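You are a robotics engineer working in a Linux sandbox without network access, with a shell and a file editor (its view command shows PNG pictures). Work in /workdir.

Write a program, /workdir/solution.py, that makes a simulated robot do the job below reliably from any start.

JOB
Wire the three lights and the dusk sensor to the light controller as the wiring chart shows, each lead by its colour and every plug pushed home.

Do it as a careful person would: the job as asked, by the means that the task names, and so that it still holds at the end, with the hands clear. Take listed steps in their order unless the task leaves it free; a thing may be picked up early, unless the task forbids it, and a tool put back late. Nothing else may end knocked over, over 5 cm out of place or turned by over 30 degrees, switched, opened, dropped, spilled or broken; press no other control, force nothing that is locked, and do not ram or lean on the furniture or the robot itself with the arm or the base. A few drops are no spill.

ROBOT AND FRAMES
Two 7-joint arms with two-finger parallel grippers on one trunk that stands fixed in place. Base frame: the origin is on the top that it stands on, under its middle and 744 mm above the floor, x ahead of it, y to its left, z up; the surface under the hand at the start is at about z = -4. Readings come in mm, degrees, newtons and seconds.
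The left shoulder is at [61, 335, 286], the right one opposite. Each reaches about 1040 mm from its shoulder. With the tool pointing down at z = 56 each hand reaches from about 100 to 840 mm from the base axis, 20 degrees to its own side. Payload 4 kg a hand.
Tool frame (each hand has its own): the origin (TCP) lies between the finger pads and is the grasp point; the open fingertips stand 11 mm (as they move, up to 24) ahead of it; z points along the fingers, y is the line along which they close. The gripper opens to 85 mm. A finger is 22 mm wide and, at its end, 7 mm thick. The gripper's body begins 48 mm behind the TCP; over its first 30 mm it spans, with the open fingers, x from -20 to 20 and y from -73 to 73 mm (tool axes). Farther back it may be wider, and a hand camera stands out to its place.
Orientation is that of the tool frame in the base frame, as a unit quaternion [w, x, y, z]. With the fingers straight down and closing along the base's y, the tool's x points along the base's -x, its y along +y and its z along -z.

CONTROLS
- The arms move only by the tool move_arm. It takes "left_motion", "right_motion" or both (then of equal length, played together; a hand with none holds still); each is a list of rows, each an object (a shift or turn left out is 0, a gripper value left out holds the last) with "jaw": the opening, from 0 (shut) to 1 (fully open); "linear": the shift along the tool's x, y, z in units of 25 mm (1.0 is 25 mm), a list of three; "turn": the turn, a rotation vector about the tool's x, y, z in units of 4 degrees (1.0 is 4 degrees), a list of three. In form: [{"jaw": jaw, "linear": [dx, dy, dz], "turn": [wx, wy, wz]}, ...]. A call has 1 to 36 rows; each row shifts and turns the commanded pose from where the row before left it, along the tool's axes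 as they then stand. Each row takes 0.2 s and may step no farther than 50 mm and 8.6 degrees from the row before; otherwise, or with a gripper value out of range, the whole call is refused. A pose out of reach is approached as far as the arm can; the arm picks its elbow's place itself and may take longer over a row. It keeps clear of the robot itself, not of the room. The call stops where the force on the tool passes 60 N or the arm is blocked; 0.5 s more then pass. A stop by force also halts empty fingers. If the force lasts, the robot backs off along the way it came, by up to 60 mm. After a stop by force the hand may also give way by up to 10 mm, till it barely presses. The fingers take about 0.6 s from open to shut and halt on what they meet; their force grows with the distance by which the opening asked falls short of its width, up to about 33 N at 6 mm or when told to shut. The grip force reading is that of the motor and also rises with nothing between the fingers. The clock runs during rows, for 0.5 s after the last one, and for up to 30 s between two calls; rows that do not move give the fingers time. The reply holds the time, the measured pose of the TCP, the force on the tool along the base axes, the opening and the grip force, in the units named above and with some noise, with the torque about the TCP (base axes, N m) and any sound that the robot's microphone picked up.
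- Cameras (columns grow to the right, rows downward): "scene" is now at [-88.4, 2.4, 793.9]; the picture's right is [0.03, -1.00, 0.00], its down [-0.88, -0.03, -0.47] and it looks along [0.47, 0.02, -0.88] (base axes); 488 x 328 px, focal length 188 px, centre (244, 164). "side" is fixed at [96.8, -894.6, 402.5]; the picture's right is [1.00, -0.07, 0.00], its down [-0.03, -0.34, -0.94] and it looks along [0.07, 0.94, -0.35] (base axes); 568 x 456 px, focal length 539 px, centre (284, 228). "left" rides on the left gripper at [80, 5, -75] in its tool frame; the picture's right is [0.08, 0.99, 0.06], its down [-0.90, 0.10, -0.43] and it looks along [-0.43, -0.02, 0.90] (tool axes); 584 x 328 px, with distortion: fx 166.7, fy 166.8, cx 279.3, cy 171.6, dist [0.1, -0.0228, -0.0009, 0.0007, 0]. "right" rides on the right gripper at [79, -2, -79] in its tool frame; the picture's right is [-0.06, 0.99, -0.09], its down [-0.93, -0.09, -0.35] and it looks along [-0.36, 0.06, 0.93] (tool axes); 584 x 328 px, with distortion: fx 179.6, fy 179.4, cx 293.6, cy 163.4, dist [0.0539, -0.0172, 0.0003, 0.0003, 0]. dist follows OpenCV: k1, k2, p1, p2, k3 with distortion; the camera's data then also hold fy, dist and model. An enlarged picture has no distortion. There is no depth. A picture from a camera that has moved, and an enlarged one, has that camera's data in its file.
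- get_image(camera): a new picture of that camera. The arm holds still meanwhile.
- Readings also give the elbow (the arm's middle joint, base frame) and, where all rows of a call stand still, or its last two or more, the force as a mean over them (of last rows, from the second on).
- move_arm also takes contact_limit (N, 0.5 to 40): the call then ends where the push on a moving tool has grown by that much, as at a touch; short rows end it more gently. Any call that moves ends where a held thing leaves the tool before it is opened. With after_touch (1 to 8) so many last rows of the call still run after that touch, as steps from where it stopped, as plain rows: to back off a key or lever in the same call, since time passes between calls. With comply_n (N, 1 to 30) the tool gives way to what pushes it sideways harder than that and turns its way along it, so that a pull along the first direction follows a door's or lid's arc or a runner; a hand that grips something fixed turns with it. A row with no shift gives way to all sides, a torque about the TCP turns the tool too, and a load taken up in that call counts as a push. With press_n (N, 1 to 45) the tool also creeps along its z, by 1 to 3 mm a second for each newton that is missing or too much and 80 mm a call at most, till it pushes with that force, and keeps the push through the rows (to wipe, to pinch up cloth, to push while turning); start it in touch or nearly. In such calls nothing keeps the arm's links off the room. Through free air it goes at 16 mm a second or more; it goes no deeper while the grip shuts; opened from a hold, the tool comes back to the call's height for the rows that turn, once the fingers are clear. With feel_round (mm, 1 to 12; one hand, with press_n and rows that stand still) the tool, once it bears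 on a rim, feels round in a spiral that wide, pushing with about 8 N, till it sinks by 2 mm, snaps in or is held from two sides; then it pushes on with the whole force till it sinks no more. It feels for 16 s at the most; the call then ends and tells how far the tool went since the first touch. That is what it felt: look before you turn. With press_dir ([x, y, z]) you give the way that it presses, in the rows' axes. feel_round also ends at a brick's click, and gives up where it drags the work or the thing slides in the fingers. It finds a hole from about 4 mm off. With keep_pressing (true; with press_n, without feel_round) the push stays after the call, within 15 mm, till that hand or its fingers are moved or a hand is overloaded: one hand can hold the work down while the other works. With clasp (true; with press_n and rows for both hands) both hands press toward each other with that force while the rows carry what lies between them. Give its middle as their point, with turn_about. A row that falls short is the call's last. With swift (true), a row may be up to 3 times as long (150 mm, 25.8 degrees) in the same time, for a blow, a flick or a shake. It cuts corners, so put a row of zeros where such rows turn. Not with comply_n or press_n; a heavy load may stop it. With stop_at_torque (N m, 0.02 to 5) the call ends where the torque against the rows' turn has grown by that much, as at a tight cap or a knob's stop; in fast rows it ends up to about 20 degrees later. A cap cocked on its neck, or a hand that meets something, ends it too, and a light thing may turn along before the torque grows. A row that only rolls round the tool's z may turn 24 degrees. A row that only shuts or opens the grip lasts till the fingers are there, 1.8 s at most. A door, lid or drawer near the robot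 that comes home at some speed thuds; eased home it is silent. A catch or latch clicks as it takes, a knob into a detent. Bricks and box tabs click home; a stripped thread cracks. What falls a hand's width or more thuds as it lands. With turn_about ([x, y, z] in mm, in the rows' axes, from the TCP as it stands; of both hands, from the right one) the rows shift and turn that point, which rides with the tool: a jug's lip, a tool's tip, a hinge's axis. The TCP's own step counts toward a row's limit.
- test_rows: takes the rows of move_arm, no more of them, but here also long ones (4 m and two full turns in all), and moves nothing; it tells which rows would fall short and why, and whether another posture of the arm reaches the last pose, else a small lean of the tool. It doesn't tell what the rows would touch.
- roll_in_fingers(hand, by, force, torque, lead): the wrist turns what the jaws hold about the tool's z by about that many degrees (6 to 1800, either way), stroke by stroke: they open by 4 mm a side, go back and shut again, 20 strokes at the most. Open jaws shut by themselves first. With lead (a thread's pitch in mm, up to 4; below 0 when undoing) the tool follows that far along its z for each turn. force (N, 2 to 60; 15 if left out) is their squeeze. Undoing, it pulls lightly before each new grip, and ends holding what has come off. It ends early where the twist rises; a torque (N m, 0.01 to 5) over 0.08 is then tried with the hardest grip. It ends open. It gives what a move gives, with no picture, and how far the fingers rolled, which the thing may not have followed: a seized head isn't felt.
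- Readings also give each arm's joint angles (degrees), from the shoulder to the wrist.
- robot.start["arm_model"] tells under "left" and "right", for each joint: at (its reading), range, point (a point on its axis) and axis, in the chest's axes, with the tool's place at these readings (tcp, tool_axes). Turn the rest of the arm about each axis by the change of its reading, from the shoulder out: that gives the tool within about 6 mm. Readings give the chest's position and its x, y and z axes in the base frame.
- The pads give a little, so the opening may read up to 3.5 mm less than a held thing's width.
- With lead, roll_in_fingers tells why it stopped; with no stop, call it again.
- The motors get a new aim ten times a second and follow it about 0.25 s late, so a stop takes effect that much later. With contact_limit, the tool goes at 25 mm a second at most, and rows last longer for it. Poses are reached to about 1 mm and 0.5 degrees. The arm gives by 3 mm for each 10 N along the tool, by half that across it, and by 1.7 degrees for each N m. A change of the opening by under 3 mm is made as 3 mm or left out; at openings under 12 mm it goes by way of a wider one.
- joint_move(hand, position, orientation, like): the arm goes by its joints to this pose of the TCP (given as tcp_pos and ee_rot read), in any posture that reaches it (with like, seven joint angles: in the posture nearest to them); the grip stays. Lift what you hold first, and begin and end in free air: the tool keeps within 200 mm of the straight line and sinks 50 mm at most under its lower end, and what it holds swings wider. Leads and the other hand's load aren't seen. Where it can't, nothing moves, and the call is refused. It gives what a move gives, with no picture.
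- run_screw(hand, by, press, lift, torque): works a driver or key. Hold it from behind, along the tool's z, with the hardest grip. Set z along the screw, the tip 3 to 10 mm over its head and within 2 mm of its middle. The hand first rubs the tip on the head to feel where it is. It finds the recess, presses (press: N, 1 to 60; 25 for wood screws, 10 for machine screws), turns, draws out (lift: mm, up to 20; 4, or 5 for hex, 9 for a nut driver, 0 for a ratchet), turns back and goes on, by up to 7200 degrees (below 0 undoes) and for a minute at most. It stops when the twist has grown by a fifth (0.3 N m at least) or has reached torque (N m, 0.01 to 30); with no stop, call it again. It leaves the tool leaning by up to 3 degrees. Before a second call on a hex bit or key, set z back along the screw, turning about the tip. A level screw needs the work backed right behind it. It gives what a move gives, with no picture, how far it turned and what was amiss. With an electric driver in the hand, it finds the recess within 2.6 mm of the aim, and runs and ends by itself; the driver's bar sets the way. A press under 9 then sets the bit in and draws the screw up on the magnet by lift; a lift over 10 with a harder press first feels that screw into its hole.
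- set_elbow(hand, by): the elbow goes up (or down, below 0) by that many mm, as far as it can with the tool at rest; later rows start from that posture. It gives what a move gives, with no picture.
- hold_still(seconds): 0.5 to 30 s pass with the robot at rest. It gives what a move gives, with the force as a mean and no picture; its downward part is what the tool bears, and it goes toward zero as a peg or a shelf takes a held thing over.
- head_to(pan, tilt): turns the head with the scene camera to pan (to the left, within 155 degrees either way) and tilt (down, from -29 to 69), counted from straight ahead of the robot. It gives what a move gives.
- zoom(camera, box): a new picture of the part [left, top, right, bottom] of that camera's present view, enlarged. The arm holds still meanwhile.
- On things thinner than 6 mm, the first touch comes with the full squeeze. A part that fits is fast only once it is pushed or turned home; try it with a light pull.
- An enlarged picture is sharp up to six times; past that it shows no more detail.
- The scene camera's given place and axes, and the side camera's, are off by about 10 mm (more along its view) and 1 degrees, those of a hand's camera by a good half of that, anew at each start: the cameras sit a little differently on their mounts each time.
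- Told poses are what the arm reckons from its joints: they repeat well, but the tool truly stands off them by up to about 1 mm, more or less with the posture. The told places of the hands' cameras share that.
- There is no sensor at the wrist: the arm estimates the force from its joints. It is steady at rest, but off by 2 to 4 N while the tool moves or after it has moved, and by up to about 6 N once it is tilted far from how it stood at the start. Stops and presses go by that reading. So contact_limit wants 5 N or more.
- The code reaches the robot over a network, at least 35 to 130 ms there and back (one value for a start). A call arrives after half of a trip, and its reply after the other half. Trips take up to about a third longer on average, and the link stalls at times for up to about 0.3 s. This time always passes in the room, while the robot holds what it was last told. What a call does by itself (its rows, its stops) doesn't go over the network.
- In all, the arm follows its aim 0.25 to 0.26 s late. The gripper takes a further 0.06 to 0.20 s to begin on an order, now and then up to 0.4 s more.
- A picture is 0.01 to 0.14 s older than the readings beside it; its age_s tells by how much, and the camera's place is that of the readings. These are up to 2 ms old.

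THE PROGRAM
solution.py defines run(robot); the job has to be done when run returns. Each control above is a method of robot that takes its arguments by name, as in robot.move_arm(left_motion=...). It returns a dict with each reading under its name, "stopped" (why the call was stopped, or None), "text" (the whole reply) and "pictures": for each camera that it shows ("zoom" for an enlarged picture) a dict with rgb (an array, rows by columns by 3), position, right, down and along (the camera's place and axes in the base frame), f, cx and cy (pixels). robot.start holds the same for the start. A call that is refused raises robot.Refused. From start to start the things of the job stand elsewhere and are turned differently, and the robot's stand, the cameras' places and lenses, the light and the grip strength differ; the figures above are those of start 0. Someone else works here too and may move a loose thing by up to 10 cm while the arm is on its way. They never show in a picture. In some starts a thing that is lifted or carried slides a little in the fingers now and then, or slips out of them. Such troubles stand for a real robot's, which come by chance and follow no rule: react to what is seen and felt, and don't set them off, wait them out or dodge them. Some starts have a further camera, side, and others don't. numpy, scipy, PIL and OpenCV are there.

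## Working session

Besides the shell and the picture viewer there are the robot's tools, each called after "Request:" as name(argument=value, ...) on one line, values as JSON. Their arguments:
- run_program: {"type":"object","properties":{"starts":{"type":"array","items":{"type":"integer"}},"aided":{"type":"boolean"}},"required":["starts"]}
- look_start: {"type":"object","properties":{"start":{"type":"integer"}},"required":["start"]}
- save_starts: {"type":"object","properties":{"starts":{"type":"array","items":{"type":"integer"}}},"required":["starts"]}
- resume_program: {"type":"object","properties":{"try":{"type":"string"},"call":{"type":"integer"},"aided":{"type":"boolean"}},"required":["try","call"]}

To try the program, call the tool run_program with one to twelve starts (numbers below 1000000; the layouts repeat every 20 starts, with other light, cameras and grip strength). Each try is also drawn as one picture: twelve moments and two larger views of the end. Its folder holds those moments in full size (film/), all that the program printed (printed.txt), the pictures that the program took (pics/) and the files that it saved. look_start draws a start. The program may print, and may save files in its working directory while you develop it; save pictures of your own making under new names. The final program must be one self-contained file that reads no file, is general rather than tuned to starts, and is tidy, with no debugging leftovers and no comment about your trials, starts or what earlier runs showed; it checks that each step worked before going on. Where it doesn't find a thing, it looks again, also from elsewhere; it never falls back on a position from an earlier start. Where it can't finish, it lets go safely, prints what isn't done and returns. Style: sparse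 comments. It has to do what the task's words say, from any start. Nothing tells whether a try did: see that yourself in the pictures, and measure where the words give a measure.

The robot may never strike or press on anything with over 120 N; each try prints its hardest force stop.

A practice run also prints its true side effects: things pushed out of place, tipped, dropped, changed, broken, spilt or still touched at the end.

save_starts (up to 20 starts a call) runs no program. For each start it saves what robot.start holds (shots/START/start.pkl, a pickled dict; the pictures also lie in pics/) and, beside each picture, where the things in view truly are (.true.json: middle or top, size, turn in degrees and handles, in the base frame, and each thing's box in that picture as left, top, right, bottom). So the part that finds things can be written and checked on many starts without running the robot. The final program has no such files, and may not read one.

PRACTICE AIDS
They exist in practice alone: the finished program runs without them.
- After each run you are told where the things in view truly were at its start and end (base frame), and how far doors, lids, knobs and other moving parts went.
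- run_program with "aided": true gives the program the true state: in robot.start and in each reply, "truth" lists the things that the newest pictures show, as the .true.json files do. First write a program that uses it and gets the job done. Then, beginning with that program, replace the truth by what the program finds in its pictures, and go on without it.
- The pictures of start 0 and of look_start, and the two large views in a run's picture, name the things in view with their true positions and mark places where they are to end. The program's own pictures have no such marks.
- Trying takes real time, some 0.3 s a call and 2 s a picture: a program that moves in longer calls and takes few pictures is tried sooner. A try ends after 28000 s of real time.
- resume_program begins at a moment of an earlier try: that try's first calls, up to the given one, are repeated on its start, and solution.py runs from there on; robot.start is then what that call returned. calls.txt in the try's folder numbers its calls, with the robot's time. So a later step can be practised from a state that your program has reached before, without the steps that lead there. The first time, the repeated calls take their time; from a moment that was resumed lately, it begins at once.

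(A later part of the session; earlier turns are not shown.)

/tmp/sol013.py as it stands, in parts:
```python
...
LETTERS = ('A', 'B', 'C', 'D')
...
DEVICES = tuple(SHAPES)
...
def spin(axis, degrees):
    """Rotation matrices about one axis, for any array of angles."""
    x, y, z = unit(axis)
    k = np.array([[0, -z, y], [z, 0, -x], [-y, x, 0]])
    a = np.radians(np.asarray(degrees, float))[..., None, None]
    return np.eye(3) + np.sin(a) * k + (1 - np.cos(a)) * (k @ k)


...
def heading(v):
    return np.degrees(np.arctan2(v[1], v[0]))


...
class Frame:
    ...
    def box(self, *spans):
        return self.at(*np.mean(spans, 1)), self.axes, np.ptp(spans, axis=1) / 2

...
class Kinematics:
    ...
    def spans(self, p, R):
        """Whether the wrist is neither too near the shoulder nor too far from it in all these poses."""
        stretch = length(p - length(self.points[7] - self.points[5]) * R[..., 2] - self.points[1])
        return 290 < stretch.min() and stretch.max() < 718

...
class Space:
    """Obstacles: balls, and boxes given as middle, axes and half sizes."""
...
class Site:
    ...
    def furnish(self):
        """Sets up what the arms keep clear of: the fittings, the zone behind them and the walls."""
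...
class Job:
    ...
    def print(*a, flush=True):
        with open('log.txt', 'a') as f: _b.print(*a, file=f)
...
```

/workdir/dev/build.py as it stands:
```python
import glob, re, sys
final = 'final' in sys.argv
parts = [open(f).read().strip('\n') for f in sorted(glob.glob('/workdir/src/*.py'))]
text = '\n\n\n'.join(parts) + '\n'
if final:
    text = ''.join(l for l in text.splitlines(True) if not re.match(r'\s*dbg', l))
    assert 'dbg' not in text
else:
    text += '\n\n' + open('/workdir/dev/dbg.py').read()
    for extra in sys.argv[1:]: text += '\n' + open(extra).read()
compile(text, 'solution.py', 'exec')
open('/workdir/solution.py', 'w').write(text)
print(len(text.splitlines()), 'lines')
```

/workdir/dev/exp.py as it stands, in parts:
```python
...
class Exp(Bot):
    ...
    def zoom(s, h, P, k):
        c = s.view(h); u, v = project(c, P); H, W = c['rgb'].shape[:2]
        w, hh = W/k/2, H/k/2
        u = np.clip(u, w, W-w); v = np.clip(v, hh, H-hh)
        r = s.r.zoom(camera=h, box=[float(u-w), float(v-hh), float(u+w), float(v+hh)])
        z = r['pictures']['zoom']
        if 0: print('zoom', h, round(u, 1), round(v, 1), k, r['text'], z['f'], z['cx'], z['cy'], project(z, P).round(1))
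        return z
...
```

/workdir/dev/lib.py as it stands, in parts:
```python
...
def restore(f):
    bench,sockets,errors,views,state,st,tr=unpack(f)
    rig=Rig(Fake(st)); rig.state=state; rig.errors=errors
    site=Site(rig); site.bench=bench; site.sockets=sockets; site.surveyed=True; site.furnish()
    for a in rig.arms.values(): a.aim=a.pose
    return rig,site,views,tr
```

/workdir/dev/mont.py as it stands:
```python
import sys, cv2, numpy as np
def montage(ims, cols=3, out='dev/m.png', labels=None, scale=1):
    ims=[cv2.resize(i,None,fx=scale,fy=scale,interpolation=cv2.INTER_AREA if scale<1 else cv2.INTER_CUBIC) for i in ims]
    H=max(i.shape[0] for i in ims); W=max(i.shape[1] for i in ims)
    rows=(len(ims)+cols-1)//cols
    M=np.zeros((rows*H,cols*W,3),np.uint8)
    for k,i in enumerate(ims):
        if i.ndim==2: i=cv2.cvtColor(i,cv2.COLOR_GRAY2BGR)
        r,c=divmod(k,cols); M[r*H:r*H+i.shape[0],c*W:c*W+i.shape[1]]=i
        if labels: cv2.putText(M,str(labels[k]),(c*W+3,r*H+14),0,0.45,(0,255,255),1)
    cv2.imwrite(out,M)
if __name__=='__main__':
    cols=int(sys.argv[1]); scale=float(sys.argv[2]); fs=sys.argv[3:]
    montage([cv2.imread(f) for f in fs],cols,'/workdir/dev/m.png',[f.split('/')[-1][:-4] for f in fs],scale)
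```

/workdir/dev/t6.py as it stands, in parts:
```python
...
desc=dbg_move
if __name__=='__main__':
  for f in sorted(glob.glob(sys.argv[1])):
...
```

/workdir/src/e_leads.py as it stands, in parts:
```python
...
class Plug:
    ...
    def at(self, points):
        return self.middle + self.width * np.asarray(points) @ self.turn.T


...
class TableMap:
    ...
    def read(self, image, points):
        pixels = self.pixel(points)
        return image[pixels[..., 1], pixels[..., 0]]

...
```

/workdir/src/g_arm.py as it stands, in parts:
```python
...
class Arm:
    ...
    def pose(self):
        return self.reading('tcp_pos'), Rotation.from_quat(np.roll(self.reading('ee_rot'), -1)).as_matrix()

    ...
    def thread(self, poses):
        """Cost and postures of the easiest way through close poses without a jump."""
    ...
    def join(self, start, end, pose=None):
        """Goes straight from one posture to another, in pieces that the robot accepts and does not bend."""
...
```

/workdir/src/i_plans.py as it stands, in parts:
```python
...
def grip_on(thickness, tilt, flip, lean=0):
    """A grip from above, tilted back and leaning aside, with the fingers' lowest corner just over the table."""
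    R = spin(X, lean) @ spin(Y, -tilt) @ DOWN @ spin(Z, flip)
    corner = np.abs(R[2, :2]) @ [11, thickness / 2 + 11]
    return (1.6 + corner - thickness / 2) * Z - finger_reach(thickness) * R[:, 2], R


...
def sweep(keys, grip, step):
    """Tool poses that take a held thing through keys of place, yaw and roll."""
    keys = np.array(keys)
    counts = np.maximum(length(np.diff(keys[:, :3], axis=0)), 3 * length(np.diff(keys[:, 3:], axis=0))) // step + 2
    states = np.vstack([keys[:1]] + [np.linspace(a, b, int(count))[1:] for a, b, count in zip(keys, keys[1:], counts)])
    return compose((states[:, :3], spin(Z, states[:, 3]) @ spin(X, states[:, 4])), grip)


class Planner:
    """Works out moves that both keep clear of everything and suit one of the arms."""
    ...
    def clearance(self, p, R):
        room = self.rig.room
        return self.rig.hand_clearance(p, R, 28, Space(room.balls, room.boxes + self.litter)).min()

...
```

View /workdir/dev/m.png

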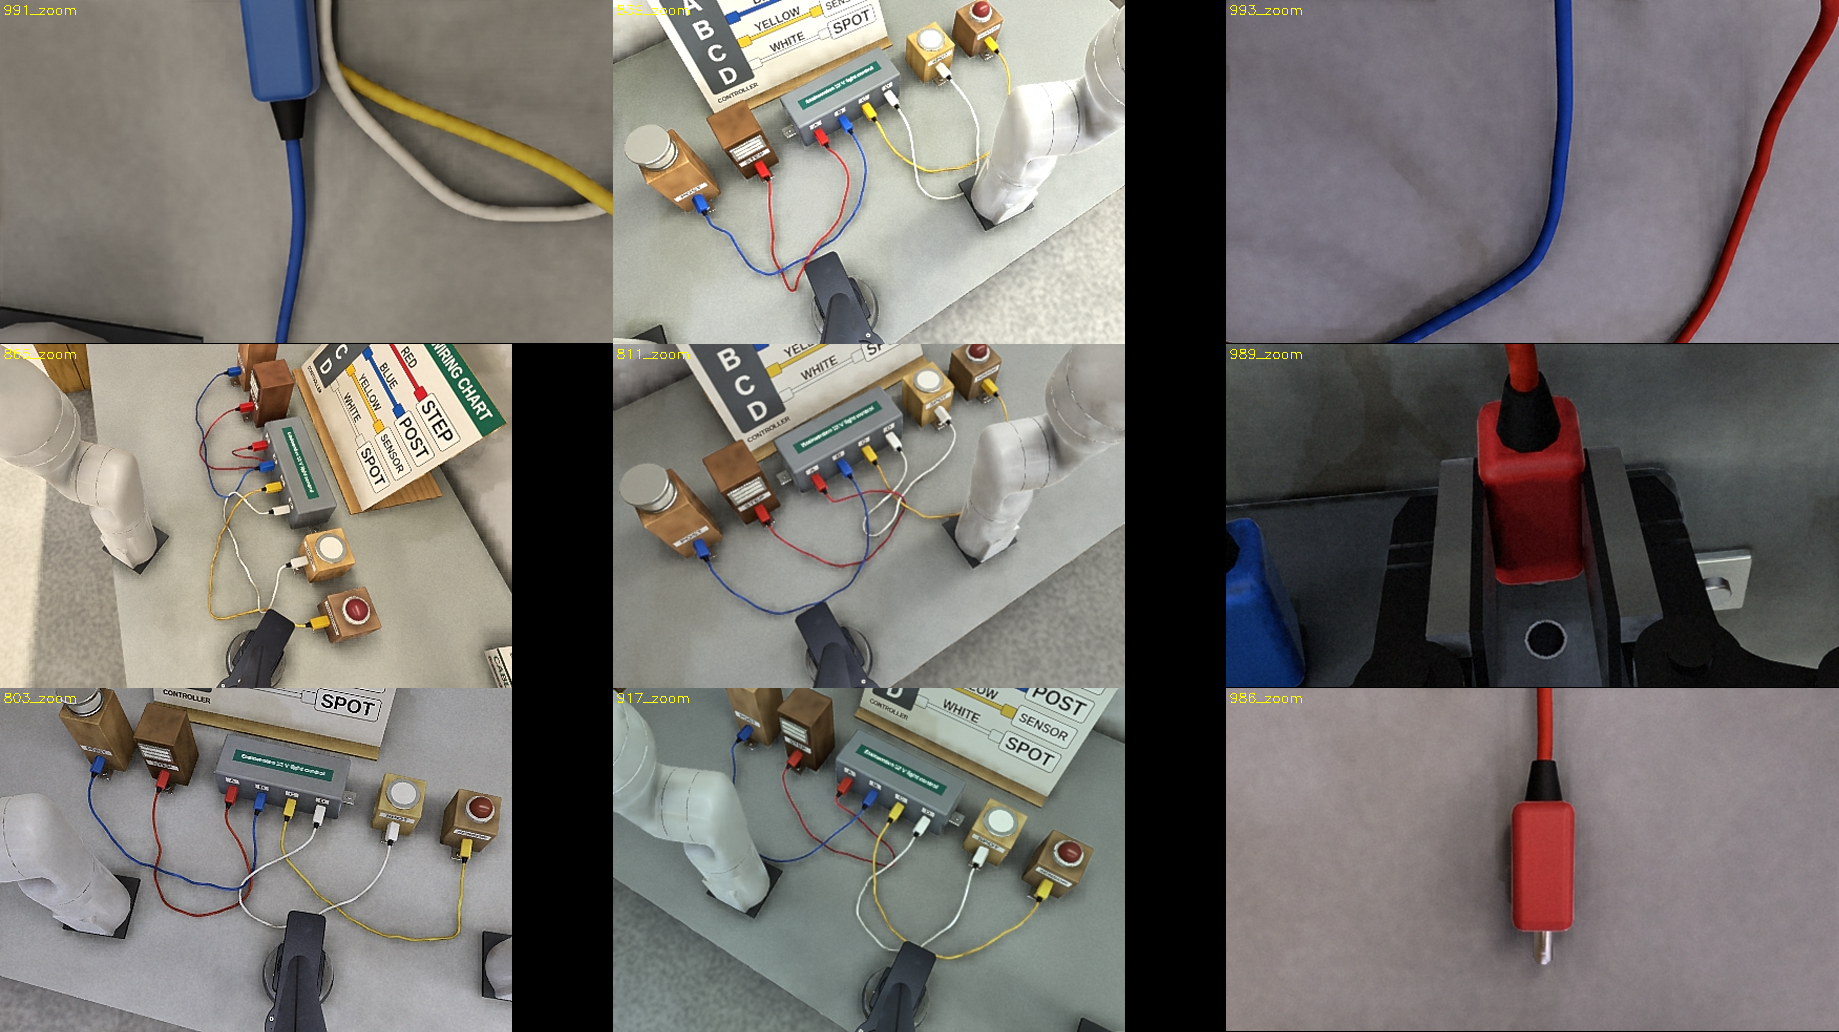

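```bash
cd /workdir && cat > dev/log.sh <<'EOF'
#!/bin/bash
# compact view of a try's log
grep -v -e ' words ' -e 'None \[.stops so far[^]]*\]' -e ' sight ' -e ' strips ' -e '^chart' -e "{'A'" -e '   push ' -e '> move_arm stopped.*force on the tool changed' -e '> joint_move' -e '   hover .*score \(0.[89]\|1\)' -e '   held .*score \(0.[89]\|1\)' -e '   grip ' -e ' try .* draw [lr]' -e 'heard: snap' -e ' ends ' -e ' bench ' -e '   rank ' -e '   hole 0.[6-9]' -e ' resync ' -e ' is in ' -e 'beside [01]' -e ' refused ' -e '   seat .*score \(0.[6-9]\|1\)' -e 'cord grip [123]' -e ' table ' -e 'pushed .* snap 1' -e 'hop off.*\[[- ]*[0-2]\.[0-9 ] *-*[0-2]\.[0-9 ] *-*[0-2]\.[0-9 ]*\]$' -e '^done' /workdir/runs/$1/log.txt | sed -e 's/ [0-9]*s\]/]/' -e 's/\. / /g' -e 's/\.\]/]/g' -e 's/  */ /g' -e 's/\[ /[/g' -e 's/; the commanded pose.*//' -e 's/stopped[a-z 0-9]*([a-z]* hand)://' -e 's/the force on the tool changed by as much as was asked/touch/' -e 's/ r-*0 c/ c/' -e 's/ swing / s/' -e 's/ worth / w/' -e 's/ n[0-9]* h[45][0-9] [0-9]*$//' | cut -c1-${2:-150} | uniq
EOF
for s in 221 229 237; do echo == $s; bash dev/log.sh 016_start$s; done
```

```text
== 221
[86] try yellow SENSOR plug l t4 l-8 r-7 c168 n15 h88
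[150] try yellow C plug r t25 l8 r-8 c89 n12 h91
[208] draw blue POST at 0 P [-225 308] > [-264 473] s-80 w19 to [-264 473] then 50 l t-15 l16 c38
[244] try blue POST plug l t14 l0 r-45 c103 n11 h74
[295] try blue B plug r t4 l0 c110 n12 h87
[346] draw red A at 0 P [-34 -121] > [-115 -46] s40 w32 to [-115 -46] then 61 r t0 l24 c24
[379] try red A plug r t14 l0 r15 c83 n12 h87
[396] ease right off [0.6 -3.7 -0.7] 0.71 F [-2.4 -7.3 -1.4] q [62.3 46 -19.9 87.9 43.3 38.6 66.1] plan None
[397] ease right off [1.3 -6.7 -1.4] 1.06 F [-2.1 -13.4 0.6] q [62.5 50.2 -18.9 87 44.7 35.4 65.2] plan None
[399] ease right off [1 -5.1 -1.2] 1.11 F [-2.5 -11.3 -0.5] q [62.2 49.7 -19.4 86.5 44.2 36.6 66.1] plan None
[412] > move_arm  the arm was blocked
[413] pushed 39.36 short 8.2 snap 0 off [-6.7 -0.9]
the right hand was stopped:  touch
[453] draw red A at 0 P [-115 -75] > [-157 -32] s-40 w-34 to [-157 -32] then 68 r t0 l0 c23
[487] try red A plug r t14 l0 r15 c109 n15 h88
[490] hover red score 0.72 fill 0.5 w 17.38 [16 -2.1 0.1] [-0.1 0.3 1.2] true (array([14.5, -1.1, -6.1]), 16.4, 63, 90)
the red plug is not where it was
[509] draw red A at 544 P [-186 385] > [-232 423] s-1 w34 to [-119 -12] then 68 l t-15 l0 c24
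[547] try red A plug r t14 l8 r-8 c120 n12 h91
[550] hover red score 0.7 fill 0.7 w 16.65 [11.4 0.2 0.5] [-3.2 0.8 10.2] true (array([11.6, 0.3, -4.6]), 16.4, 64, 91)
[550] beside 2 0.0
a cord lies over the red plug
[574] draw red A at 215 C [-87 138] > [-143 160] s21 w45 to [-99 -37] then 89 r t0F l-0 c108
[613] try white SPOT plug r t25 l0 c22 n12 h89
[665] try white D draw -
[665] draw red A at 157 C [-104 96] > [-157 125] s21 w106 to [-106 -20] then 64 r t0 l6 c101
[705] try white D draw -
[705] try red A plug r t14 l8 r7 c165 n11 h89
[758] draw white D at 337 C [-104 -54] > [-104 -224] s-1 w-230 to [-47 90] then 260 r t0 l6 c27
[799] draw white D at 168 C [-107 -48] > [-273 -82] s-15 w72 to [-123 -8] then 22 r t0 l0 c22
[840] try white D plug r t25 l0 r15 c45 n9 h87
[892] draw red STEP at 0 P [-239 460] > [-189 426] s0 w-70 to [-189 426] then 260 l t0 l0 c29
[926] draw red STEP at 0 P [-190 441] > [-241 409] s0 w-51 to [-241 409] then 260 l t-15 l0 c22
[967] draw red STEP at 0 P [-245 419] > [-185 414] s0 w-11 to [-185 414] then 260 l t-15 l0 c21
[1006] draw red STEP at 0 P [-187 441] > [-134 412] s0 w18 to [-134 412] then 260 l t0 l0 c30
[1040] draw red STEP at 0 P [-133 442] > [-189 420] s0 w46 to [-189 420] then 260 l t0 l0 c27
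[1073] draw red STEP at 0 P [-192 448] > [-132 450] s0 w46 to [-132 450] then 260 l t0 l0 c20
[1110] draw red STEP at 0 P [-132 458] > [-191 472] s0 w30 to [-191 472] then 260 l t0 l0 c15
[1147] draw red STEP at 57 C [-174 423] > [-151 367] s-3 w31 to [-170 422] then 260 l t0 l-6 c37
[1189] draw red STEP at 0 P [-161 446] > [-107 473] s0 w44 to [-107 473] then 260 l t0 l0 c26
[1228] draw red STEP at 68 C [-129 405] > [-87 362] s28 w30 to [-102 429] then 260 l t0 l0 c46
the left hand finds no place to look from
the right hand finds no place to look from
no hand can look there
[1264] try red STEP draw -
no move was found
the left hand finds no place to look from
the right hand finds no place to look from
no hand can look there
[1282] try red STEP draw -
no move was found
the left hand finds no place to look from
the right hand finds no place to look from
no hand can look there
[1300] try red STEP draw -
no move was found
not done: no plug in STEP
== 229
[94] try yellow SENSOR plug l t14 l0 c52 n11 h90
[159] try yellow C plug r t25 l-8 r8 c78 n12 h93
[163] beside 2 4.78
a cord lies over the yellow plug
[188] draw yellow C at 140 C [-77 36] > [-85 -134] s0 w27 to [-78 7] then 42 r t0 l0 c21
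[231] try yellow C plug l t14 l0 c55 n12 h90
[287] try white SPOT plug l t25 l0 c35 n11 h91
[344] draw white D at 259 C [-102 21] > [-157 -213] s0 w24 to [-97 40] then 36 l t0 l-6 c42
[389] try white D plug l t14 l-8 r8 c125 n8 h93
[441] draw red A at 202 C [-82 69] > [-308 149] s46 w10 to [-137 40] then 53 r t0 l-6 c59
[488] try red A plug r t14 l0 c50 n8 h90
[543] draw red STEP at 424 C [-149 93] > [-119 41] s-28 w-213 to [-127 333] then 260 r t0 l0 c25
[584] draw red STEP at 320 C [-218 81] > [-180 35] s2 w-162 to [-129 333] then 260 r t0 l0 c21
[621] try red STEP plug r t25 l8 r22 c138 n8 h86
[676] draw blue POST at 64 C [-179 90] > [-94 20] s23 w-91 to [-139 66] then 260 r t0 l0 c24
[714] draw blue POST at 0 P [-184 103] > [-125 90] s40 w-52 to [-125 90] then 260 r t0 l0 c50
[750] draw blue POST at 0 P [-122 100] > [-123 40] s-40 w-27 to [-123 40] then 200 r t0 l0 c28
[786] draw blue POST at 433 C [-262 -225] > [-106 -407] s16 w-38 to [-95 -117] then 150 l t0 l0 c79
[827] draw blue POST at 192 C [-148 -171] > [-93 -405] s-3 w-21 to [-125 -215] then 260 l t0 l0 c78
[868] draw blue POST at 142 C [-110 -357] > [-140 -409] s0 w-69 to [-149 -273] then 260 l t0 l0 c120
[906] draw blue POST at 0 P [-180 -273] > [-132 -237] s0 w-71 to [-132 -237] then 260 l t0 l0 c26
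[909] beside 2 3.28
a cord lies over the blue plug
[930] draw blue POST at 44 C [-176 -315] > [-80 -261] s70 w-74 to [-125 -266] then 260 l t0 l-6 c61
[970] draw blue POST at 0 P [-119 -236] > [-94 -182] s-40 w-23 to [-94 -182] then 260 l t0 l0 c27
[1006] draw blue POST at 0 P [-92 -185] > [-124 -236] s-40 w-2 to [-124 -236] then 260 l t-15 l0 c27
[1045] draw blue POST at 0 P [-120 -232] > [-112 -173] s0 w34 to [-112 -173] then 260 l t0 l0 c20
[1083] draw blue POST at 54 C [-119 -228] > [-167 -264] s-8 w25 to [-139 -218] then 260 l t0 l0 c30
[1120] draw blue POST at 0 P [-155 -214] > [-116 -168] s-40 w10 to [-116 -168] then 260 l t0 l0 c24
[1156] draw blue POST at 0 P [-117 -166] > [-150 -216] s0 w18 to [-150 -216] then 260 l t0 l0 c18
[1191] draw blue POST at 0 P [-145 -211] > [-136 -152] s0 w7 to [-136 -152] then 260 l t0 l0 c18
[1226] draw blue POST at 0 P [-138 -151] > [-83 -174] s-80 w32 to [-83 -174] then 172 r t0 l0 c59
[1265] draw blue POST at 0 P [-87 -157] > [-120 -207] s0 w40 to [-120 -207] then 260 l t15 l-8 c18
[1299] draw blue POST at 0 P [-119 -203] > [-88 -152] s-80 w42 to [-88 -152] then 125 l t0 l0 c23
[1338] draw blue POST at 0 P [-83 -143] > [-102 -200] s-40 w79 to [-102 -200] then 97 l t15 l0 c20
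[1375] try blue POST plug l t14 l0 r-45 c186 n24 h272
the left arm finds no free way
[1449] try blue B plug r t14 l0 c37 n12 h90
[1472] pushed 14.03 short 11.43 snap 0 off [1 -0.2]
[1479] > move_arm  it sank and bears again, or is held from two sides
== 237
the left hand finds no place to look from
the right arm finds no free way
the left hand finds no place to look from
[105] draw red STEP at 0 P [-54 336] > [-108 309] s0 w15 to [-108 309] then 93 r t0 l-16 c36
[137] try red STEP plug r t25F l-0 c105 n11 h90
[156] hole 0.02 [-0 -2.8 2.7]
[188] draw red A at 263 C [-58 3] > [-108 36] s0 w-253 to [-101 -204] then 260 l t0 l-6 c24
[222] draw red A at 144 C [-92 -81] > [-92 159] s-1 w38 to [-96 15] then 31 l t0F l6 c50
[232] cord grip 0.7 [-0.8 -2.3 -0.6] 1.65
[258] try red A plug l t14 l0 r-15 c70 n11 h88
[304] draw yellow SENSOR at 401 C [-74 249] > [-76 359] s2 w-267 to [-32 -36] then 260 r t0 l-6 c41
[314] cord grip 0.7 [-0.9 -1.4 2.2] 1.55
[339] draw yellow SENSOR at 0 P [-87 -35] > [-326 -14] s80 w-36 to [-326 -14] then 114 l t0 l0 c99
[387] try yellow SENSOR plug r t14 l8 r37 c192 n21 h120
[447] try yellow C draw -
[447] draw white SPOT at 238 C [-80 -51] > [-297 52] s18 w-139 to [-106 -91] then 129 l t0 l0 c69
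[502] draw white SPOT at 451 C [-131 216] > [-97 321] s-11 w-168 to [-240 -36] then 177 r t0F l6 c21
[546] try yellow C draw -
[546] draw white SPOT at 84 C [-161 -18] > [-187 89] s0 w29 to [-166 7] then 119 l t0 l6 c21
[556] cord grip 0.7 [0 -1.5 0.7] 1.85
[591] try yellow C draw -
[591] try white SPOT plug l t14F l-8 r-37 c195 n11 h77
[608] held white score 0.69 fill 0.3 w 15.44 [-0.4 0.2 -0 ] [2.7 0.5 0.2] true (array([-1.2, 0 , 0.6]), 15.2, 89, 90)
[608] hole 0.03 [0 -2.6 2.1]
[646] try yellow C draw -
[646] draw white D at 0 P [-113 216] > [-93 160] s0 w-22 to [-93 160] then 98 r t-15 l0 c40
[684] try yellow C draw -
[684] try white D plug l t14 l8 r-23 c89 n11 h91
[740] try yellow C draw -
[740] try blue POST draw -
[740] draw blue B at 351 C [-277 -54] > [-148 57] s-44 w-400 to [-259 -252] then 260 l t0 l0 c63
[777] try blue POST draw -
[777] draw blue B at 420 C [-131 71] > [-301 67] s20 w-163 to [-207 -90] then 46 l t0 l-6 c38
[815] try yellow C draw -
[815] try blue POST draw -
[815] draw blue B at 239 C [-260 -51] > [-137 67] s-18 w-62 to [-268 -129] then 42 l t0 l-6 c30
[854] try yellow C draw -
[854] draw blue POST at 21 C [-244 51] > [-292 15] s-70 w-27 to [-280 32] then 65 l t0 l0 c31
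[864] cord grip 0.0 [-0.5 -1.2 0.2] 3.45
the blue cord was not gripped well
[878] try yellow C draw -
[878] draw blue POST at 109 C [-152 97] > [-104 -1] s-26 w-52 to [-157 94] then 55 l t0F l6 c27
[913] try yellow C draw -
[913] try blue POST draw -
[913] draw blue B at 302 C [-110 30] > [-129 87] s-15 w-205 to [-251 -150] then 260 l t0 l0 c18
[923] cord grip 0.7 [0.2 -0.8 0.4] 0.55
[947] try yellow C draw -
[947] try blue POST draw -
[947] draw blue B at 347 C [-131 94] > [-287 26] s34 w-93 to [-212 -93] then 42 l t0 l-6 c26
[977] try yellow C draw -
[977] try blue POST draw -
[977] draw blue B at 402 C [-282 33] > [-329 -130] s-8 w-123 to [-195 -84] then 48 l t0F l6 c83
[995] > move_arm None ['heard: thud, thud, thud']
the blue cord is not in view
[1025] try yellow C draw -
no move was found
the blue cord is not in view
[1052] try yellow C draw -
no move was found
the blue cord is not in view
[1079] try yellow C draw -
no move was found
not done: no plug in B, C, POST
```

```bash
cd /workdir && m() { ls runs/016_start$1/d$(printf %04d $2)_*map.jpg; }; python3 dev/mont.py 3 0.5 $(m 221 86) $(m 221 379) $(m 221 453) $(m 221 665) $(m 221 892) $(m 221 1189) $(m 229 94) $(m 229 543) $(m 229 676) $(m 237 105) $(m 237 387) $(m 237 447) $(m 237 740) $(m 237 854) $(m 237 977)
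```

```text
(no output)
```

View /workdir/dev/m.png

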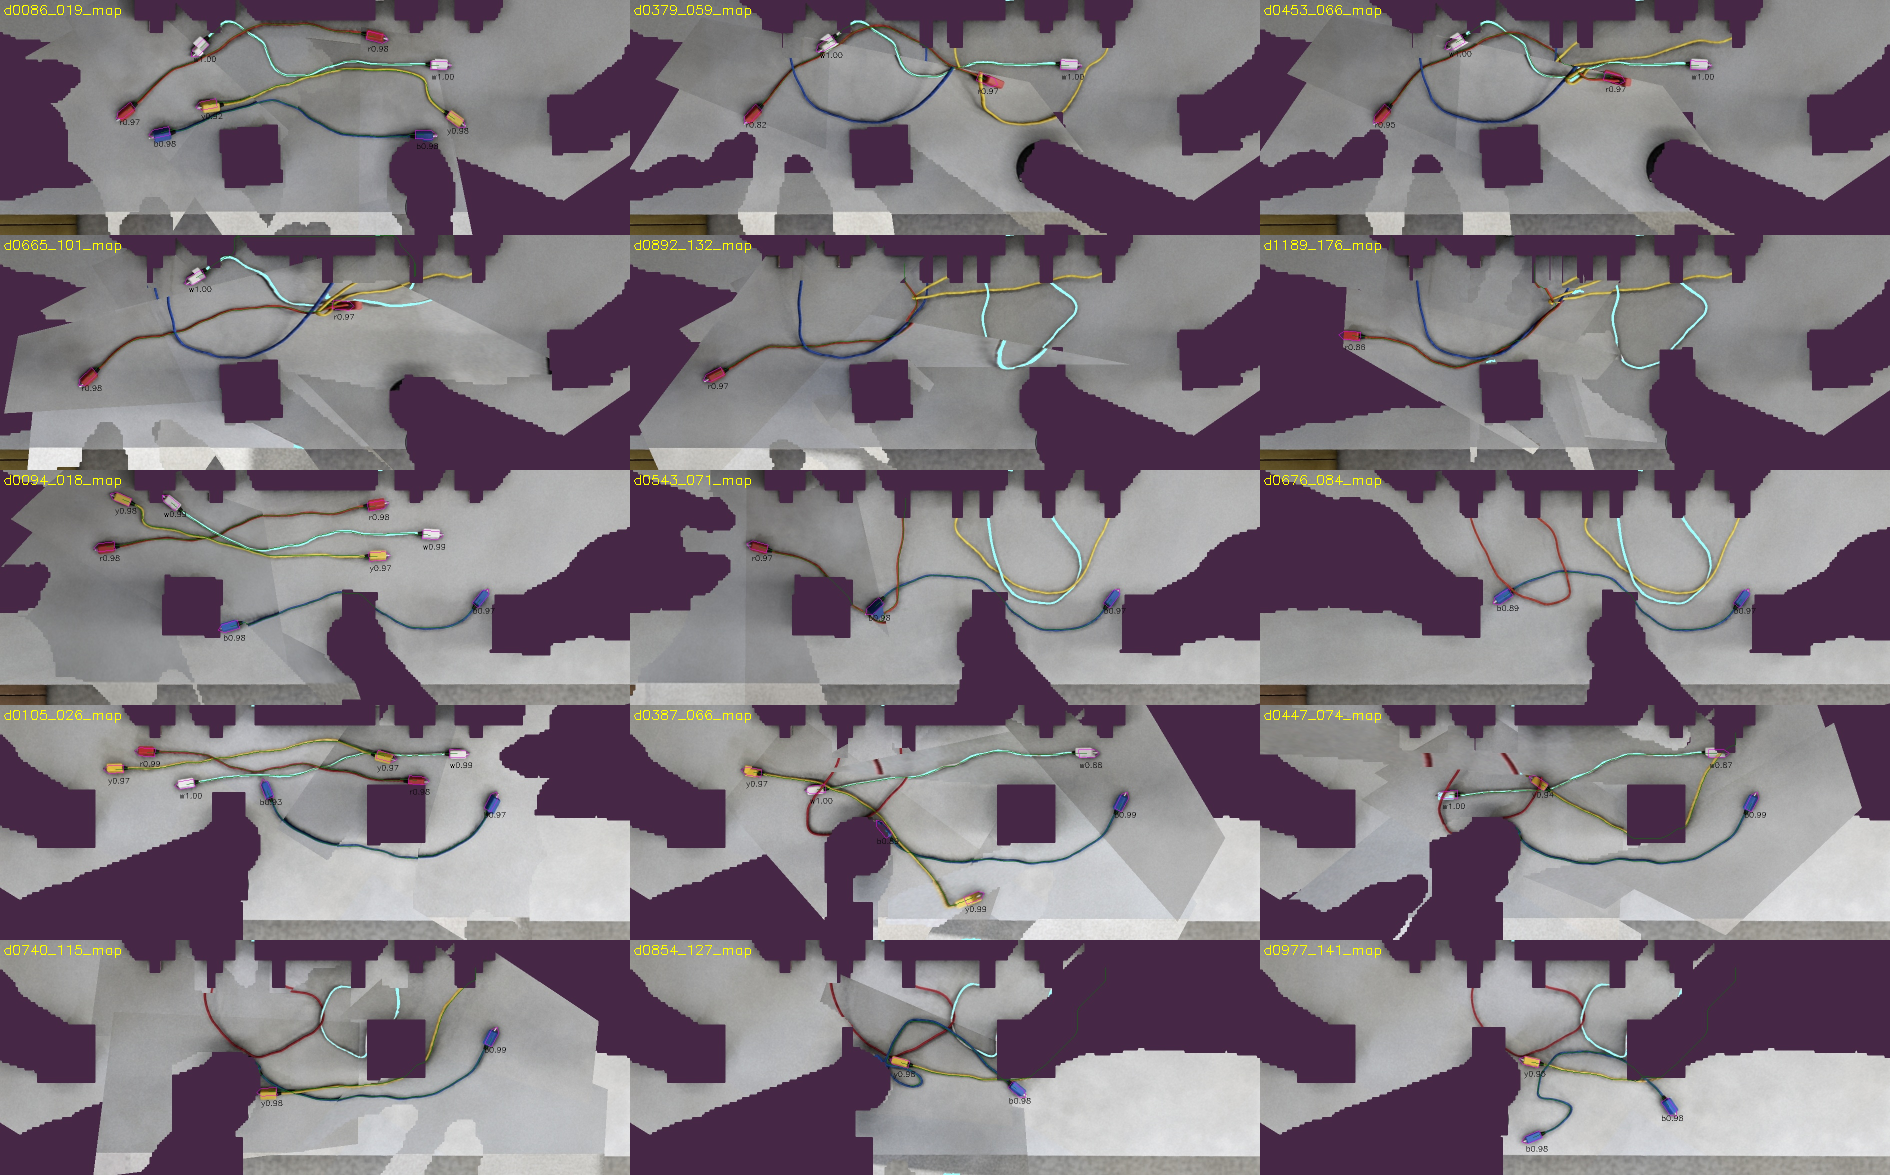

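```bash
cd /workdir && cat dev/at.py dev/lib.py && cat > solution.py <<'EOF'
def run(robot):
    for c in ('left','right','scene'):
        robot.get_image(camera=c)
    robot.zoom(camera='scene', box=[150,80,340,210])
    try:
        robot.get_image(camera='side')
    except Exception as e: print(e)
EOF
grep -n -e '^54[2-6]' runs/016_start227/calls.txt | cut -c1-150; grep -n -e '^58[1-5]' runs/016_start235/calls.txt | cut -c1-150; head -3 runs/016_start235/calls.txt | cut -c1-150
```

```text
exec(open('/workdir/dev/lib.py').read())
CH={'red':('A','STEP'),'blue':('B','POST'),'yellow':('C','SENSOR'),'white':('D','SPOT')}
def at(run,call):
    """state at the map drawn at that call"""
    rig,site,views,tr=restore(glob.glob(f'/workdir/runs/{run}/*site.pkl')[0]); site.chart=CH
    num=lambda f:int(os.path.basename(f)[1:5])
    prev=max([0]+[num(f) for f in glob.glob(f'/workdir/runs/{run}/*map.jpg') if num(f)<call])
    job=Job(site); m=None
    for f in sorted(glob.glob(f'/workdir/runs/{run}/*views.pkl')):
        if prev<num(f)<=call:
            views,blinds,seated,table,state,head=unpack(f)[:6]
            if m is None:
                rig.state=state; rig.head=head; site.seated=seated; rig.table=site.bench.origin[2]=table; site.furnish(); m=TableMap(site.bench,40,430,630)
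                for a in rig.arms.values(): a.aim=a.pose
            m.add(views,blinds,16.3)
    job.width=np.median([p.width for p in m.plugs]+[16])-0.3
    E={e.socket:e for c in COLOURS for e in job.ends_of(c,m)}; m.plugs=[e.plug for e in E.values() if e.plug]
    return rig,site,job,m,E
import glob, json, pickle, sys, os, time
sys.path.insert(0,'/workdir/dev')
for _f in sorted(glob.glob('/workdir/src/*.py'))+['/workdir/dev/dbg.py']: exec(compile(open(_f).read(),_f,'exec'))
from mont import montage
IMS=[]
def dbg_image(name,image):
    image=np.clip(np.asarray(image,float),0,255).astype('u1'); IMS.append((name,np.ascontiguousarray(image[...,::-1]) if image.ndim==3 else image))
def flush(cols=4,scale=1):
    montage([i for _,i in IMS],cols,'/workdir/dev/m.png',[n for n,_ in IMS],scale); IMS.clear()
def load(f,cam='scene'):
    f=f.replace('.png','').replace('.json','')
    c=json.load(open(f+'.json')); c['rgb']=cv2.imread(f+'.png')[:,:,::-1].copy(); return View.of(cam,c)
def unpack(f):
    def back(t):
        if isinstance(t,list): return [back(x) for x in t]
        if isinstance(t,dict):
            d={k:back(x) for k,x in t.items() if k!='_cls'}
            if 'rgb' in d: d['rgb']=d['rgb'].astype('f4')
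            return globals()[t['_cls']](**d) if '_cls' in t else d
        return t
    return back(pickle.load(open(f,'rb')))
def start(i): return pickle.load(open(f'/workdir/shots/{i}/start.pkl','rb'))
def truth(i):
    T={}
    for f in glob.glob(f'/workdir/shots/{i}/pics/*.true.json'):
        for t in json.load(open(f))['things']: T[(t['name'],tuple(t['centre']))]=t
    return list(T.values())
class Fake:
    Refused=RuntimeError
    def __init__(s,st): s.start=st
def restore(f):
    bench,sockets,errors,views,state,st,tr=unpack(f)
    rig=Rig(Fake(st)); rig.state=state; rig.errors=errors
    site=Site(rig); site.bench=bench; site.sockets=sockets; site.surveyed=True; site.furnish()
    for a in rig.arms.values(): a.aim=a.pose
    return rig,site,views,tr
542:542 824.7 s move_arm
543:543 826.5 s move_arm
544:544 828.0 s move_arm
545:545 831.3 s move_arm
546:546 833.1 s joint_move
581:581 903.5 s move_arm
582:582 905.1 s move_arm
583:583 906.6 s move_arm
584:584 908.6 s move_arm
585:585 910.3 s joint_move
1 0.1 s zoom
2 0.2 s zoom
3 2.7 s joint_move
```

Request:
resume_program(try="016_start227", call=545)

```text
start 227: the program ran to its end; ended at 826 s after 5 calls; force stops 0; side effects: dl red lead is still touched; picture: runs/017_start227/film.png
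truly, at the start (base frame, mm): red lead middle [308.0, 286.0, 0.0]; red plug middle [518.0, 452.0, 5.0], turned -106.0 degrees; red plug middle [82.0, 159.0, 5.0], turned 92.0 degrees; blue lead middle [244.0, 355.0, -1.0]; blue plug middle [325.0, 589.0, 5.0], turned -113.0 degrees; blue plug middle [27.0, 232.0, 5.0], turned -135.0 degrees; yellow lead middle [333.0, 380.0, -1.0]; yellow plug middle [466.0, 614.0, 5.0], turned -104.0 degrees; yellow plug middle [143.0, 189.0, 5.0], turned -161.0 degrees; white lead middle [303.0, 215.0, -1.0]; white plug middle [484.0, 403.0, 5.0], turned -139.0 degrees; white plug middle [113.0, 54.0, 5.0], turned -140.0 degrees; wiring chart middle [466.0, -28.0, 135.0], turned -136.0 degrees
truly, at the end (base frame, mm): red lead middle [439.0, 427.0, 53.0]; red plug middle [472.0, 348.0, 38.0], turned -132.0 degrees; red plug middle [392.0, 259.0, 38.0], turned -135.0 degrees; blue lead middle [435.0, 471.0, 8.0]; blue plug middle [551.0, 436.0, 38.0], turned 84.0 degrees; blue plug middle [226.0, 341.0, 5.0], turned 142.0 degrees; yellow lead middle [593.0, 664.0, -1.0]; yellow plug middle [513.0, 859.0, 5.0], turned -60.0 degrees; yellow plug middle [440.0, 502.0, 5.0], turned 59.0 degrees; white lead middle [194.0, 209.0, 17.0]; white plug middle [283.0, 137.0, 38.0], turned -132.0 degrees; white plug middle [204.0, 49.0, 38.0], turned -132.0 degrees; lamp carton middle [867.0, 394.0, 39.0], turned -119.0 degrees
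```

Request:
resume_program(try="016_start235", call=584)

```text
start 235: the program ran to its end; ended at 909 s after 5 calls; force stops 0; side effects: dl yellow lead is still touched; dl white lead is still touched; picture: runs/018_start235/film.png
truly, at the start (base frame, mm): red lead middle [397.0, 320.0, 2.0]; red plug middle [564.0, 524.0, 6.0], turned -134.0 degrees; red plug middle [233.0, 111.0, 6.0], turned -98.0 degrees; blue lead middle [135.0, 173.0, 1.0]; blue plug middle [316.0, 351.0, 6.0], turned -163.0 degrees; blue plug middle [-104.0, 87.0, 6.0], turned -149.0 degrees; yellow lead middle [284.0, 244.0, 2.0]; yellow plug middle [446.0, 455.0, 6.0], turned -56.0 degrees; yellow plug middle [69.0, 83.0, 6.0], turned 170.0 degrees; white lead middle [337.0, 252.0, 1.0]; white plug middle [533.0, 442.0, 6.0], turned -133.0 degrees; white plug middle [141.0, 63.0, 6.0], turned -130.0 degrees; wiring chart middle [463.0, -40.0, 132.0], turned -141.0 degrees
truly, at the end (base frame, mm): red lead middle [330.0, 348.0, 27.0]; red plug middle [483.0, 304.0, 38.0], turned 137.0 degrees; red plug middle [395.0, 216.0, 37.0], turned 44.0 degrees; blue lead middle [375.0, 368.0, 12.0]; blue plug middle [569.0, 387.0, 37.0], turned -134.0 degrees; blue plug middle [357.0, 181.0, 38.0], turned -129.0 degrees; yellow lead middle [53.0, 263.0, 2.0]; yellow plug middle [305.0, 334.0, 6.0], turned 148.0 degrees; yellow plug middle [-31.0, 156.0, 9.0], turned 78.0 degrees; white lead middle [264.0, 150.0, 55.0]; white plug middle [287.0, 111.0, 36.0], turned -136.0 degrees; white plug middle [198.0, 23.0, 37.0], turned 52.0 degrees; wiring chart middle [463.0, -40.0, 132.0], turned -141.0 degrees
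```

Request:
resume_program(try="016_start229", call=543)

```text
start 229: the program ran to its end; ended at 649 s after 5 calls; force stops 0; side effects: dl red lead is still touched; picture: runs/019_start229/film.png
truly, at the start (base frame, mm): red lead middle [226.0, 241.0, 1.0]; red plug middle [169.0, 507.0, 6.0], turned -73.0 degrees; red plug middle [282.0, -26.0, 6.0], turned -76.0 degrees; blue lead middle [66.0, -6.0, 1.0]; blue plug middle [24.0, 251.0, 6.0], turned -79.0 degrees; blue plug middle [106.0, -245.0, 6.0], turned -75.0 degrees; yellow lead middle [192.0, 236.0, 2.0]; yellow plug middle [267.0, 481.0, 7.0], turned -112.0 degrees; yellow plug middle [180.0, -35.0, 6.0], turned -18.0 degrees; white lead middle [212.0, 131.0, 2.0]; white plug middle [266.0, 385.0, 6.0], turned -124.0 degrees; white plug middle [229.0, -138.0, 6.0], turned -97.0 degrees; wiring chart middle [546.0, 141.0, 135.0], turned -80.0 degrees; lamp carton middle [588.0, 617.0, 43.0], turned -92.0 degrees
truly, at the end (base frame, mm): red lead middle [128.0, 256.0, 14.0]; red plug middle [173.0, 462.0, 6.0], turned -9.0 degrees; red plug middle [285.0, 175.0, 39.0], turned -163.0 degrees; blue lead middle [90.0, -16.0, 1.0]; blue plug middle [66.0, 223.0, 6.0], turned -121.0 degrees; blue plug middle [106.0, -247.0, 6.0], turned -73.0 degrees; yellow lead middle [177.0, -87.0, 14.0]; yellow plug middle [291.0, 69.0, 39.0], turned -138.0 degrees; yellow plug middle [307.0, -224.0, 39.0], turned 145.0 degrees; white lead middle [170.0, -89.0, 14.0]; white plug middle [293.0, 15.0, 40.0], turned 108.0 degrees; white plug middle [300.0, -104.0, 39.0], turned 141.0 degrees
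```

```bash
cd /workdir; ls runs/017_start227/pics runs/018_start235/pics | grep png | tr '\n' ' '; a=runs/017_start227/pics; b=runs/018_start235/pics; c=runs/019_start229/pics; python3 dev/mont.py 3 1.0 $(ls $a/*left.png | tail -1) $(ls $a/*zoom.png | tail -1) $(ls $b/*right.png | tail -1) $(ls $b/*zoom.png | tail -1) $(ls $b/*left.png | tail -1) $(ls $c/*left.png | tail -1)
```

```text
598_left.png 599_right.png 600_scene.png 601_zoom.png 602_side.png 639_left.png 640_right.png 641_scene.png 642_zoom.png 643_side.png 
```

View /workdir/dev/m.png

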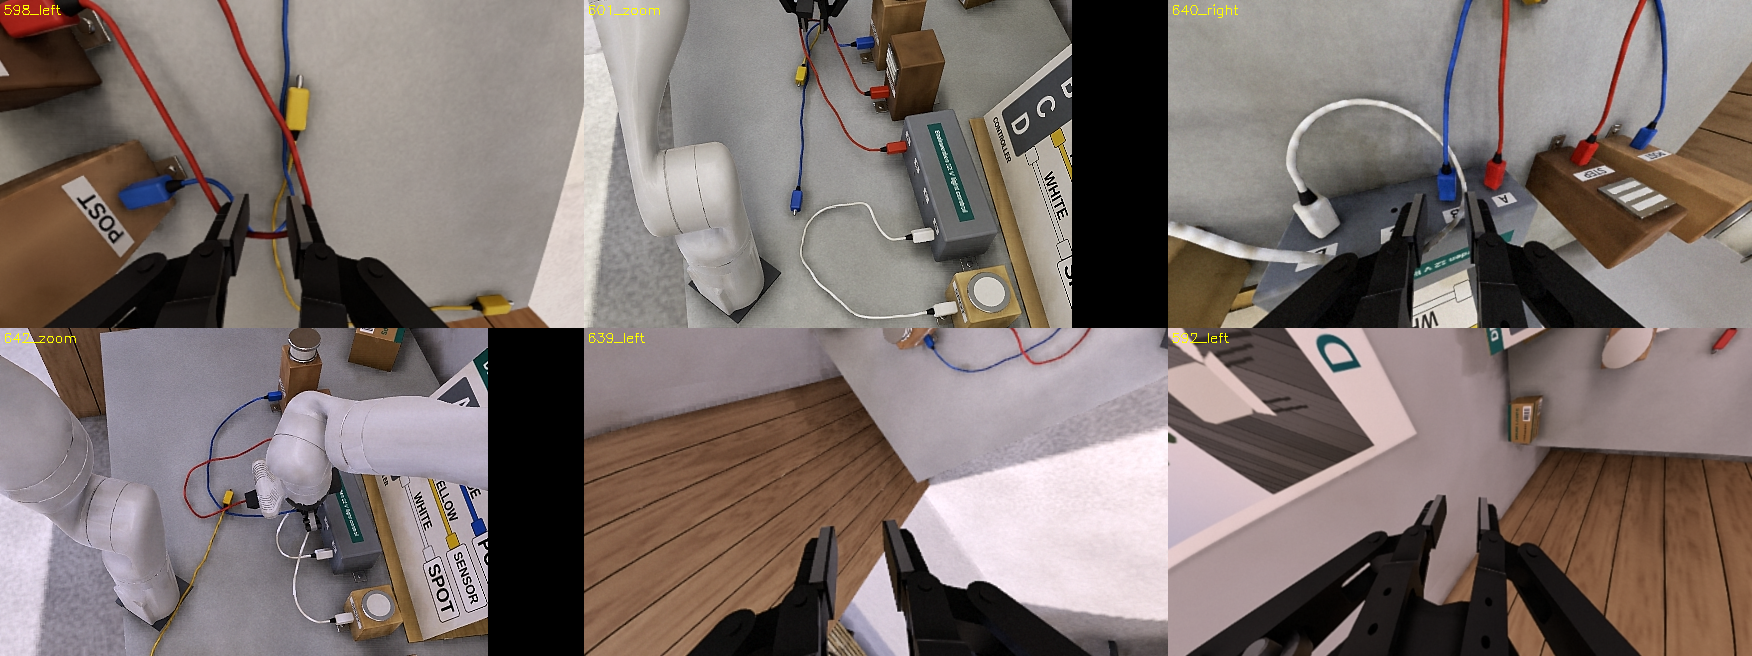

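```bash
cd /workdir && python3 dev/build.py; for s in 233 238; do bash dev/log.sh 016_start$s 200 | grep -B2 -A2 -e "passed its limit" ; echo; done; for s in 225 233 234 236 238 212; do echo $s $(bash dev/log.sh 016_start$s | grep -v -e '^\[' | sort | uniq -c | tr '\n' ';' | sed 's/  */ /g') draws $(grep -c "] draw " runs/016_start$s/log.txt) blind $(grep -c "then 260" runs/016_start$s/log.txt); done
cat > dev/t14.py <<'EOF'
exec(open('/workdir/dev/lib.py').read())
def sites():
    out={}
    for f in sorted(glob.glob('/workdir/runs/*/*site.pkl')):
        out[int(f.split('start')[1].split('/')[0])%20]=f
    return out
def entries(site,pl,name,w=16.3):
    s=site.sockets[name]; out=[]
    for tilt,flip,roll in itertools.product((25,14,34,4),(0,180),range(-60,61,10)):
        grip=grip_on(w,tilt,flip,0)
        seat,gate=(np.array([*s.at(-b),heading(s.inward),roll]) for b in (w,1.6*w+9))
        over=gate+[*spin(s.inward,roll)@(32*Z),0,0]
        e=sweep([over,gate,seat,over],grip,20)
        if pl.clearance(*e)>0.5:
            for arm in site.rig.arms.values():
                if arm.kin.spans(*e) and np.isfinite(c:=arm.thread(list(zip(*sweep([over,gate,seat],grip,46))))[0]): out.append((arm.hand[0],tilt,flip,roll,int(c),e))
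    return out
if __name__=='__main__':
  for k,f in sorted(sites().items()):
    try: rig,site,views,tr=restore(f)
    except Exception as x: print(k,x); continue
    pl=Planner(site); row=[]
    for name in LETTERS+DEVICES:
        site.furnish(); E=entries(site,pl,name)
        base=rig.room; n=[]
        for depth,h in ((65,11),(42,10)):
            rig.room=Space(base.balls,base.boxes+[site.sockets[o].box((-depth,0),(-h,h),(-h,h)) for o in site.sockets if o!=name])
            n.append([e for e in E if pl.clearance(*e[5])>0.5])
        if len(n[0])<12: row.append(f"{name} {len(E)}/{len(n[0])}/{len(n[1])}"+(' '+' '.join(f"{e[0]}{e[1]}{'F'*(e[2]>0)}r{e[3]}" for e in (n[1] or E)[:4]) if len(n[1])<6 else ''))
    print(k,' | '.join(row),flush=True)
EOF
time python3 dev/t14.py
```

```text
1979 lines
the right hand was stopped:  touch
[422] hop off right [28.3 10.6 4.2 79.8 -6.8 70.2 -129.2] [58.2 27.6 5.2 91.7 -12.7 53.2 -134.6] [-173.7 207.4 -205.2]
the right arm was stopped:  the force on the tool passed its limit at 72 N (the readings are from after the stop)
[434] try yellow C plug r t25 l0 r15 c51 n12 h84
[477] draw blue POST at 117 C [-296 -3] > [-92 -128] s11 w-140 to [-168 -39] then 260 r t0 l0 c36

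[305] try yellow C plug r t14 l0 c38 n11 h83
[308] hop off right [54 46.9 -35.3 84.1 37.8 46.1 149.9] [53.3 43.7 -33.7 84.3 41 48.9 146.1] [40.2 -14.6 26.4]
the right arm was stopped:  the force on the tool passed its limit at 62 N (the readings are from after the stop)
[330] draw yellow C at 298 C [-104 -120] > [-105 -290] s-2 w-28 to [-85 6] then 43 l t0 l0 c44
[369] try yellow C plug l t14 l0 c55 n11 h83

225 1 a cord lies over the red plug; 4 a cord lies over the yellow plug; 7 no hand can look there; 8 the left hand finds no place to look from; 7 the right hand finds no place to look from; 1 the right hand was stopped: touch; draws 13 blind 1
233 2 a cord lies over the blue plug; 1 the right arm was stopped: the force on the tool passed its limit at 72 N (the readings are from after the stop); 1 the right hand was stopped: touch; draws 13 blind 1
234 1 a cord lies over the yellow plug; 3 the yellow plug sits badly in the fingers; draws 7 blind 1
236 1 the right hand finds no place to look from; draws 6 blind 2
238 2 a cord lies over the yellow plug; 1 the chart cannot be read; 1 the right arm was stopped: the force on the tool passed its limit at 62 N (the readings are from after the stop); draws 5 blind 0
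212 1 there is no room for the fingers; draws 2 blind 0
0 POST 11/8/9
1 STEP 16/6/9
2 
3 POST 10/7/8
4 POST 7/3/5 r25r30 r25r40 r34r40 r34r50
5 POST 5/3/4 r25r30 r25r40 r34r40 r34r50
6 POST 11/8/9
7 SENSOR 9/4/4 r14r-40 r14Fr-40 r4r-40 r4Fr-40
8 POST 11/8/9
9 POST 4/4/4 l25r-50 l25Fr-50 l14r-40 l14Fr-40
10 POST 5/3/4 r25r30 r25r40 r34r40 r34r50
11 
12 POST 8/6/7
13 STEP 13/6/8
14 SENSOR 12/9/9
15 SENSOR 6/3/3 r4r-40 r4Fr-40 l4Fr40
16 
17 POST 7/7/7 | SPOT 7/3/5 l14Fr-40 r34r60 r34Fr60 l4Fr-40
18 POST 7/6/6
real	1m47.863s
user	1m47.188s
sys	0m0.252s
```

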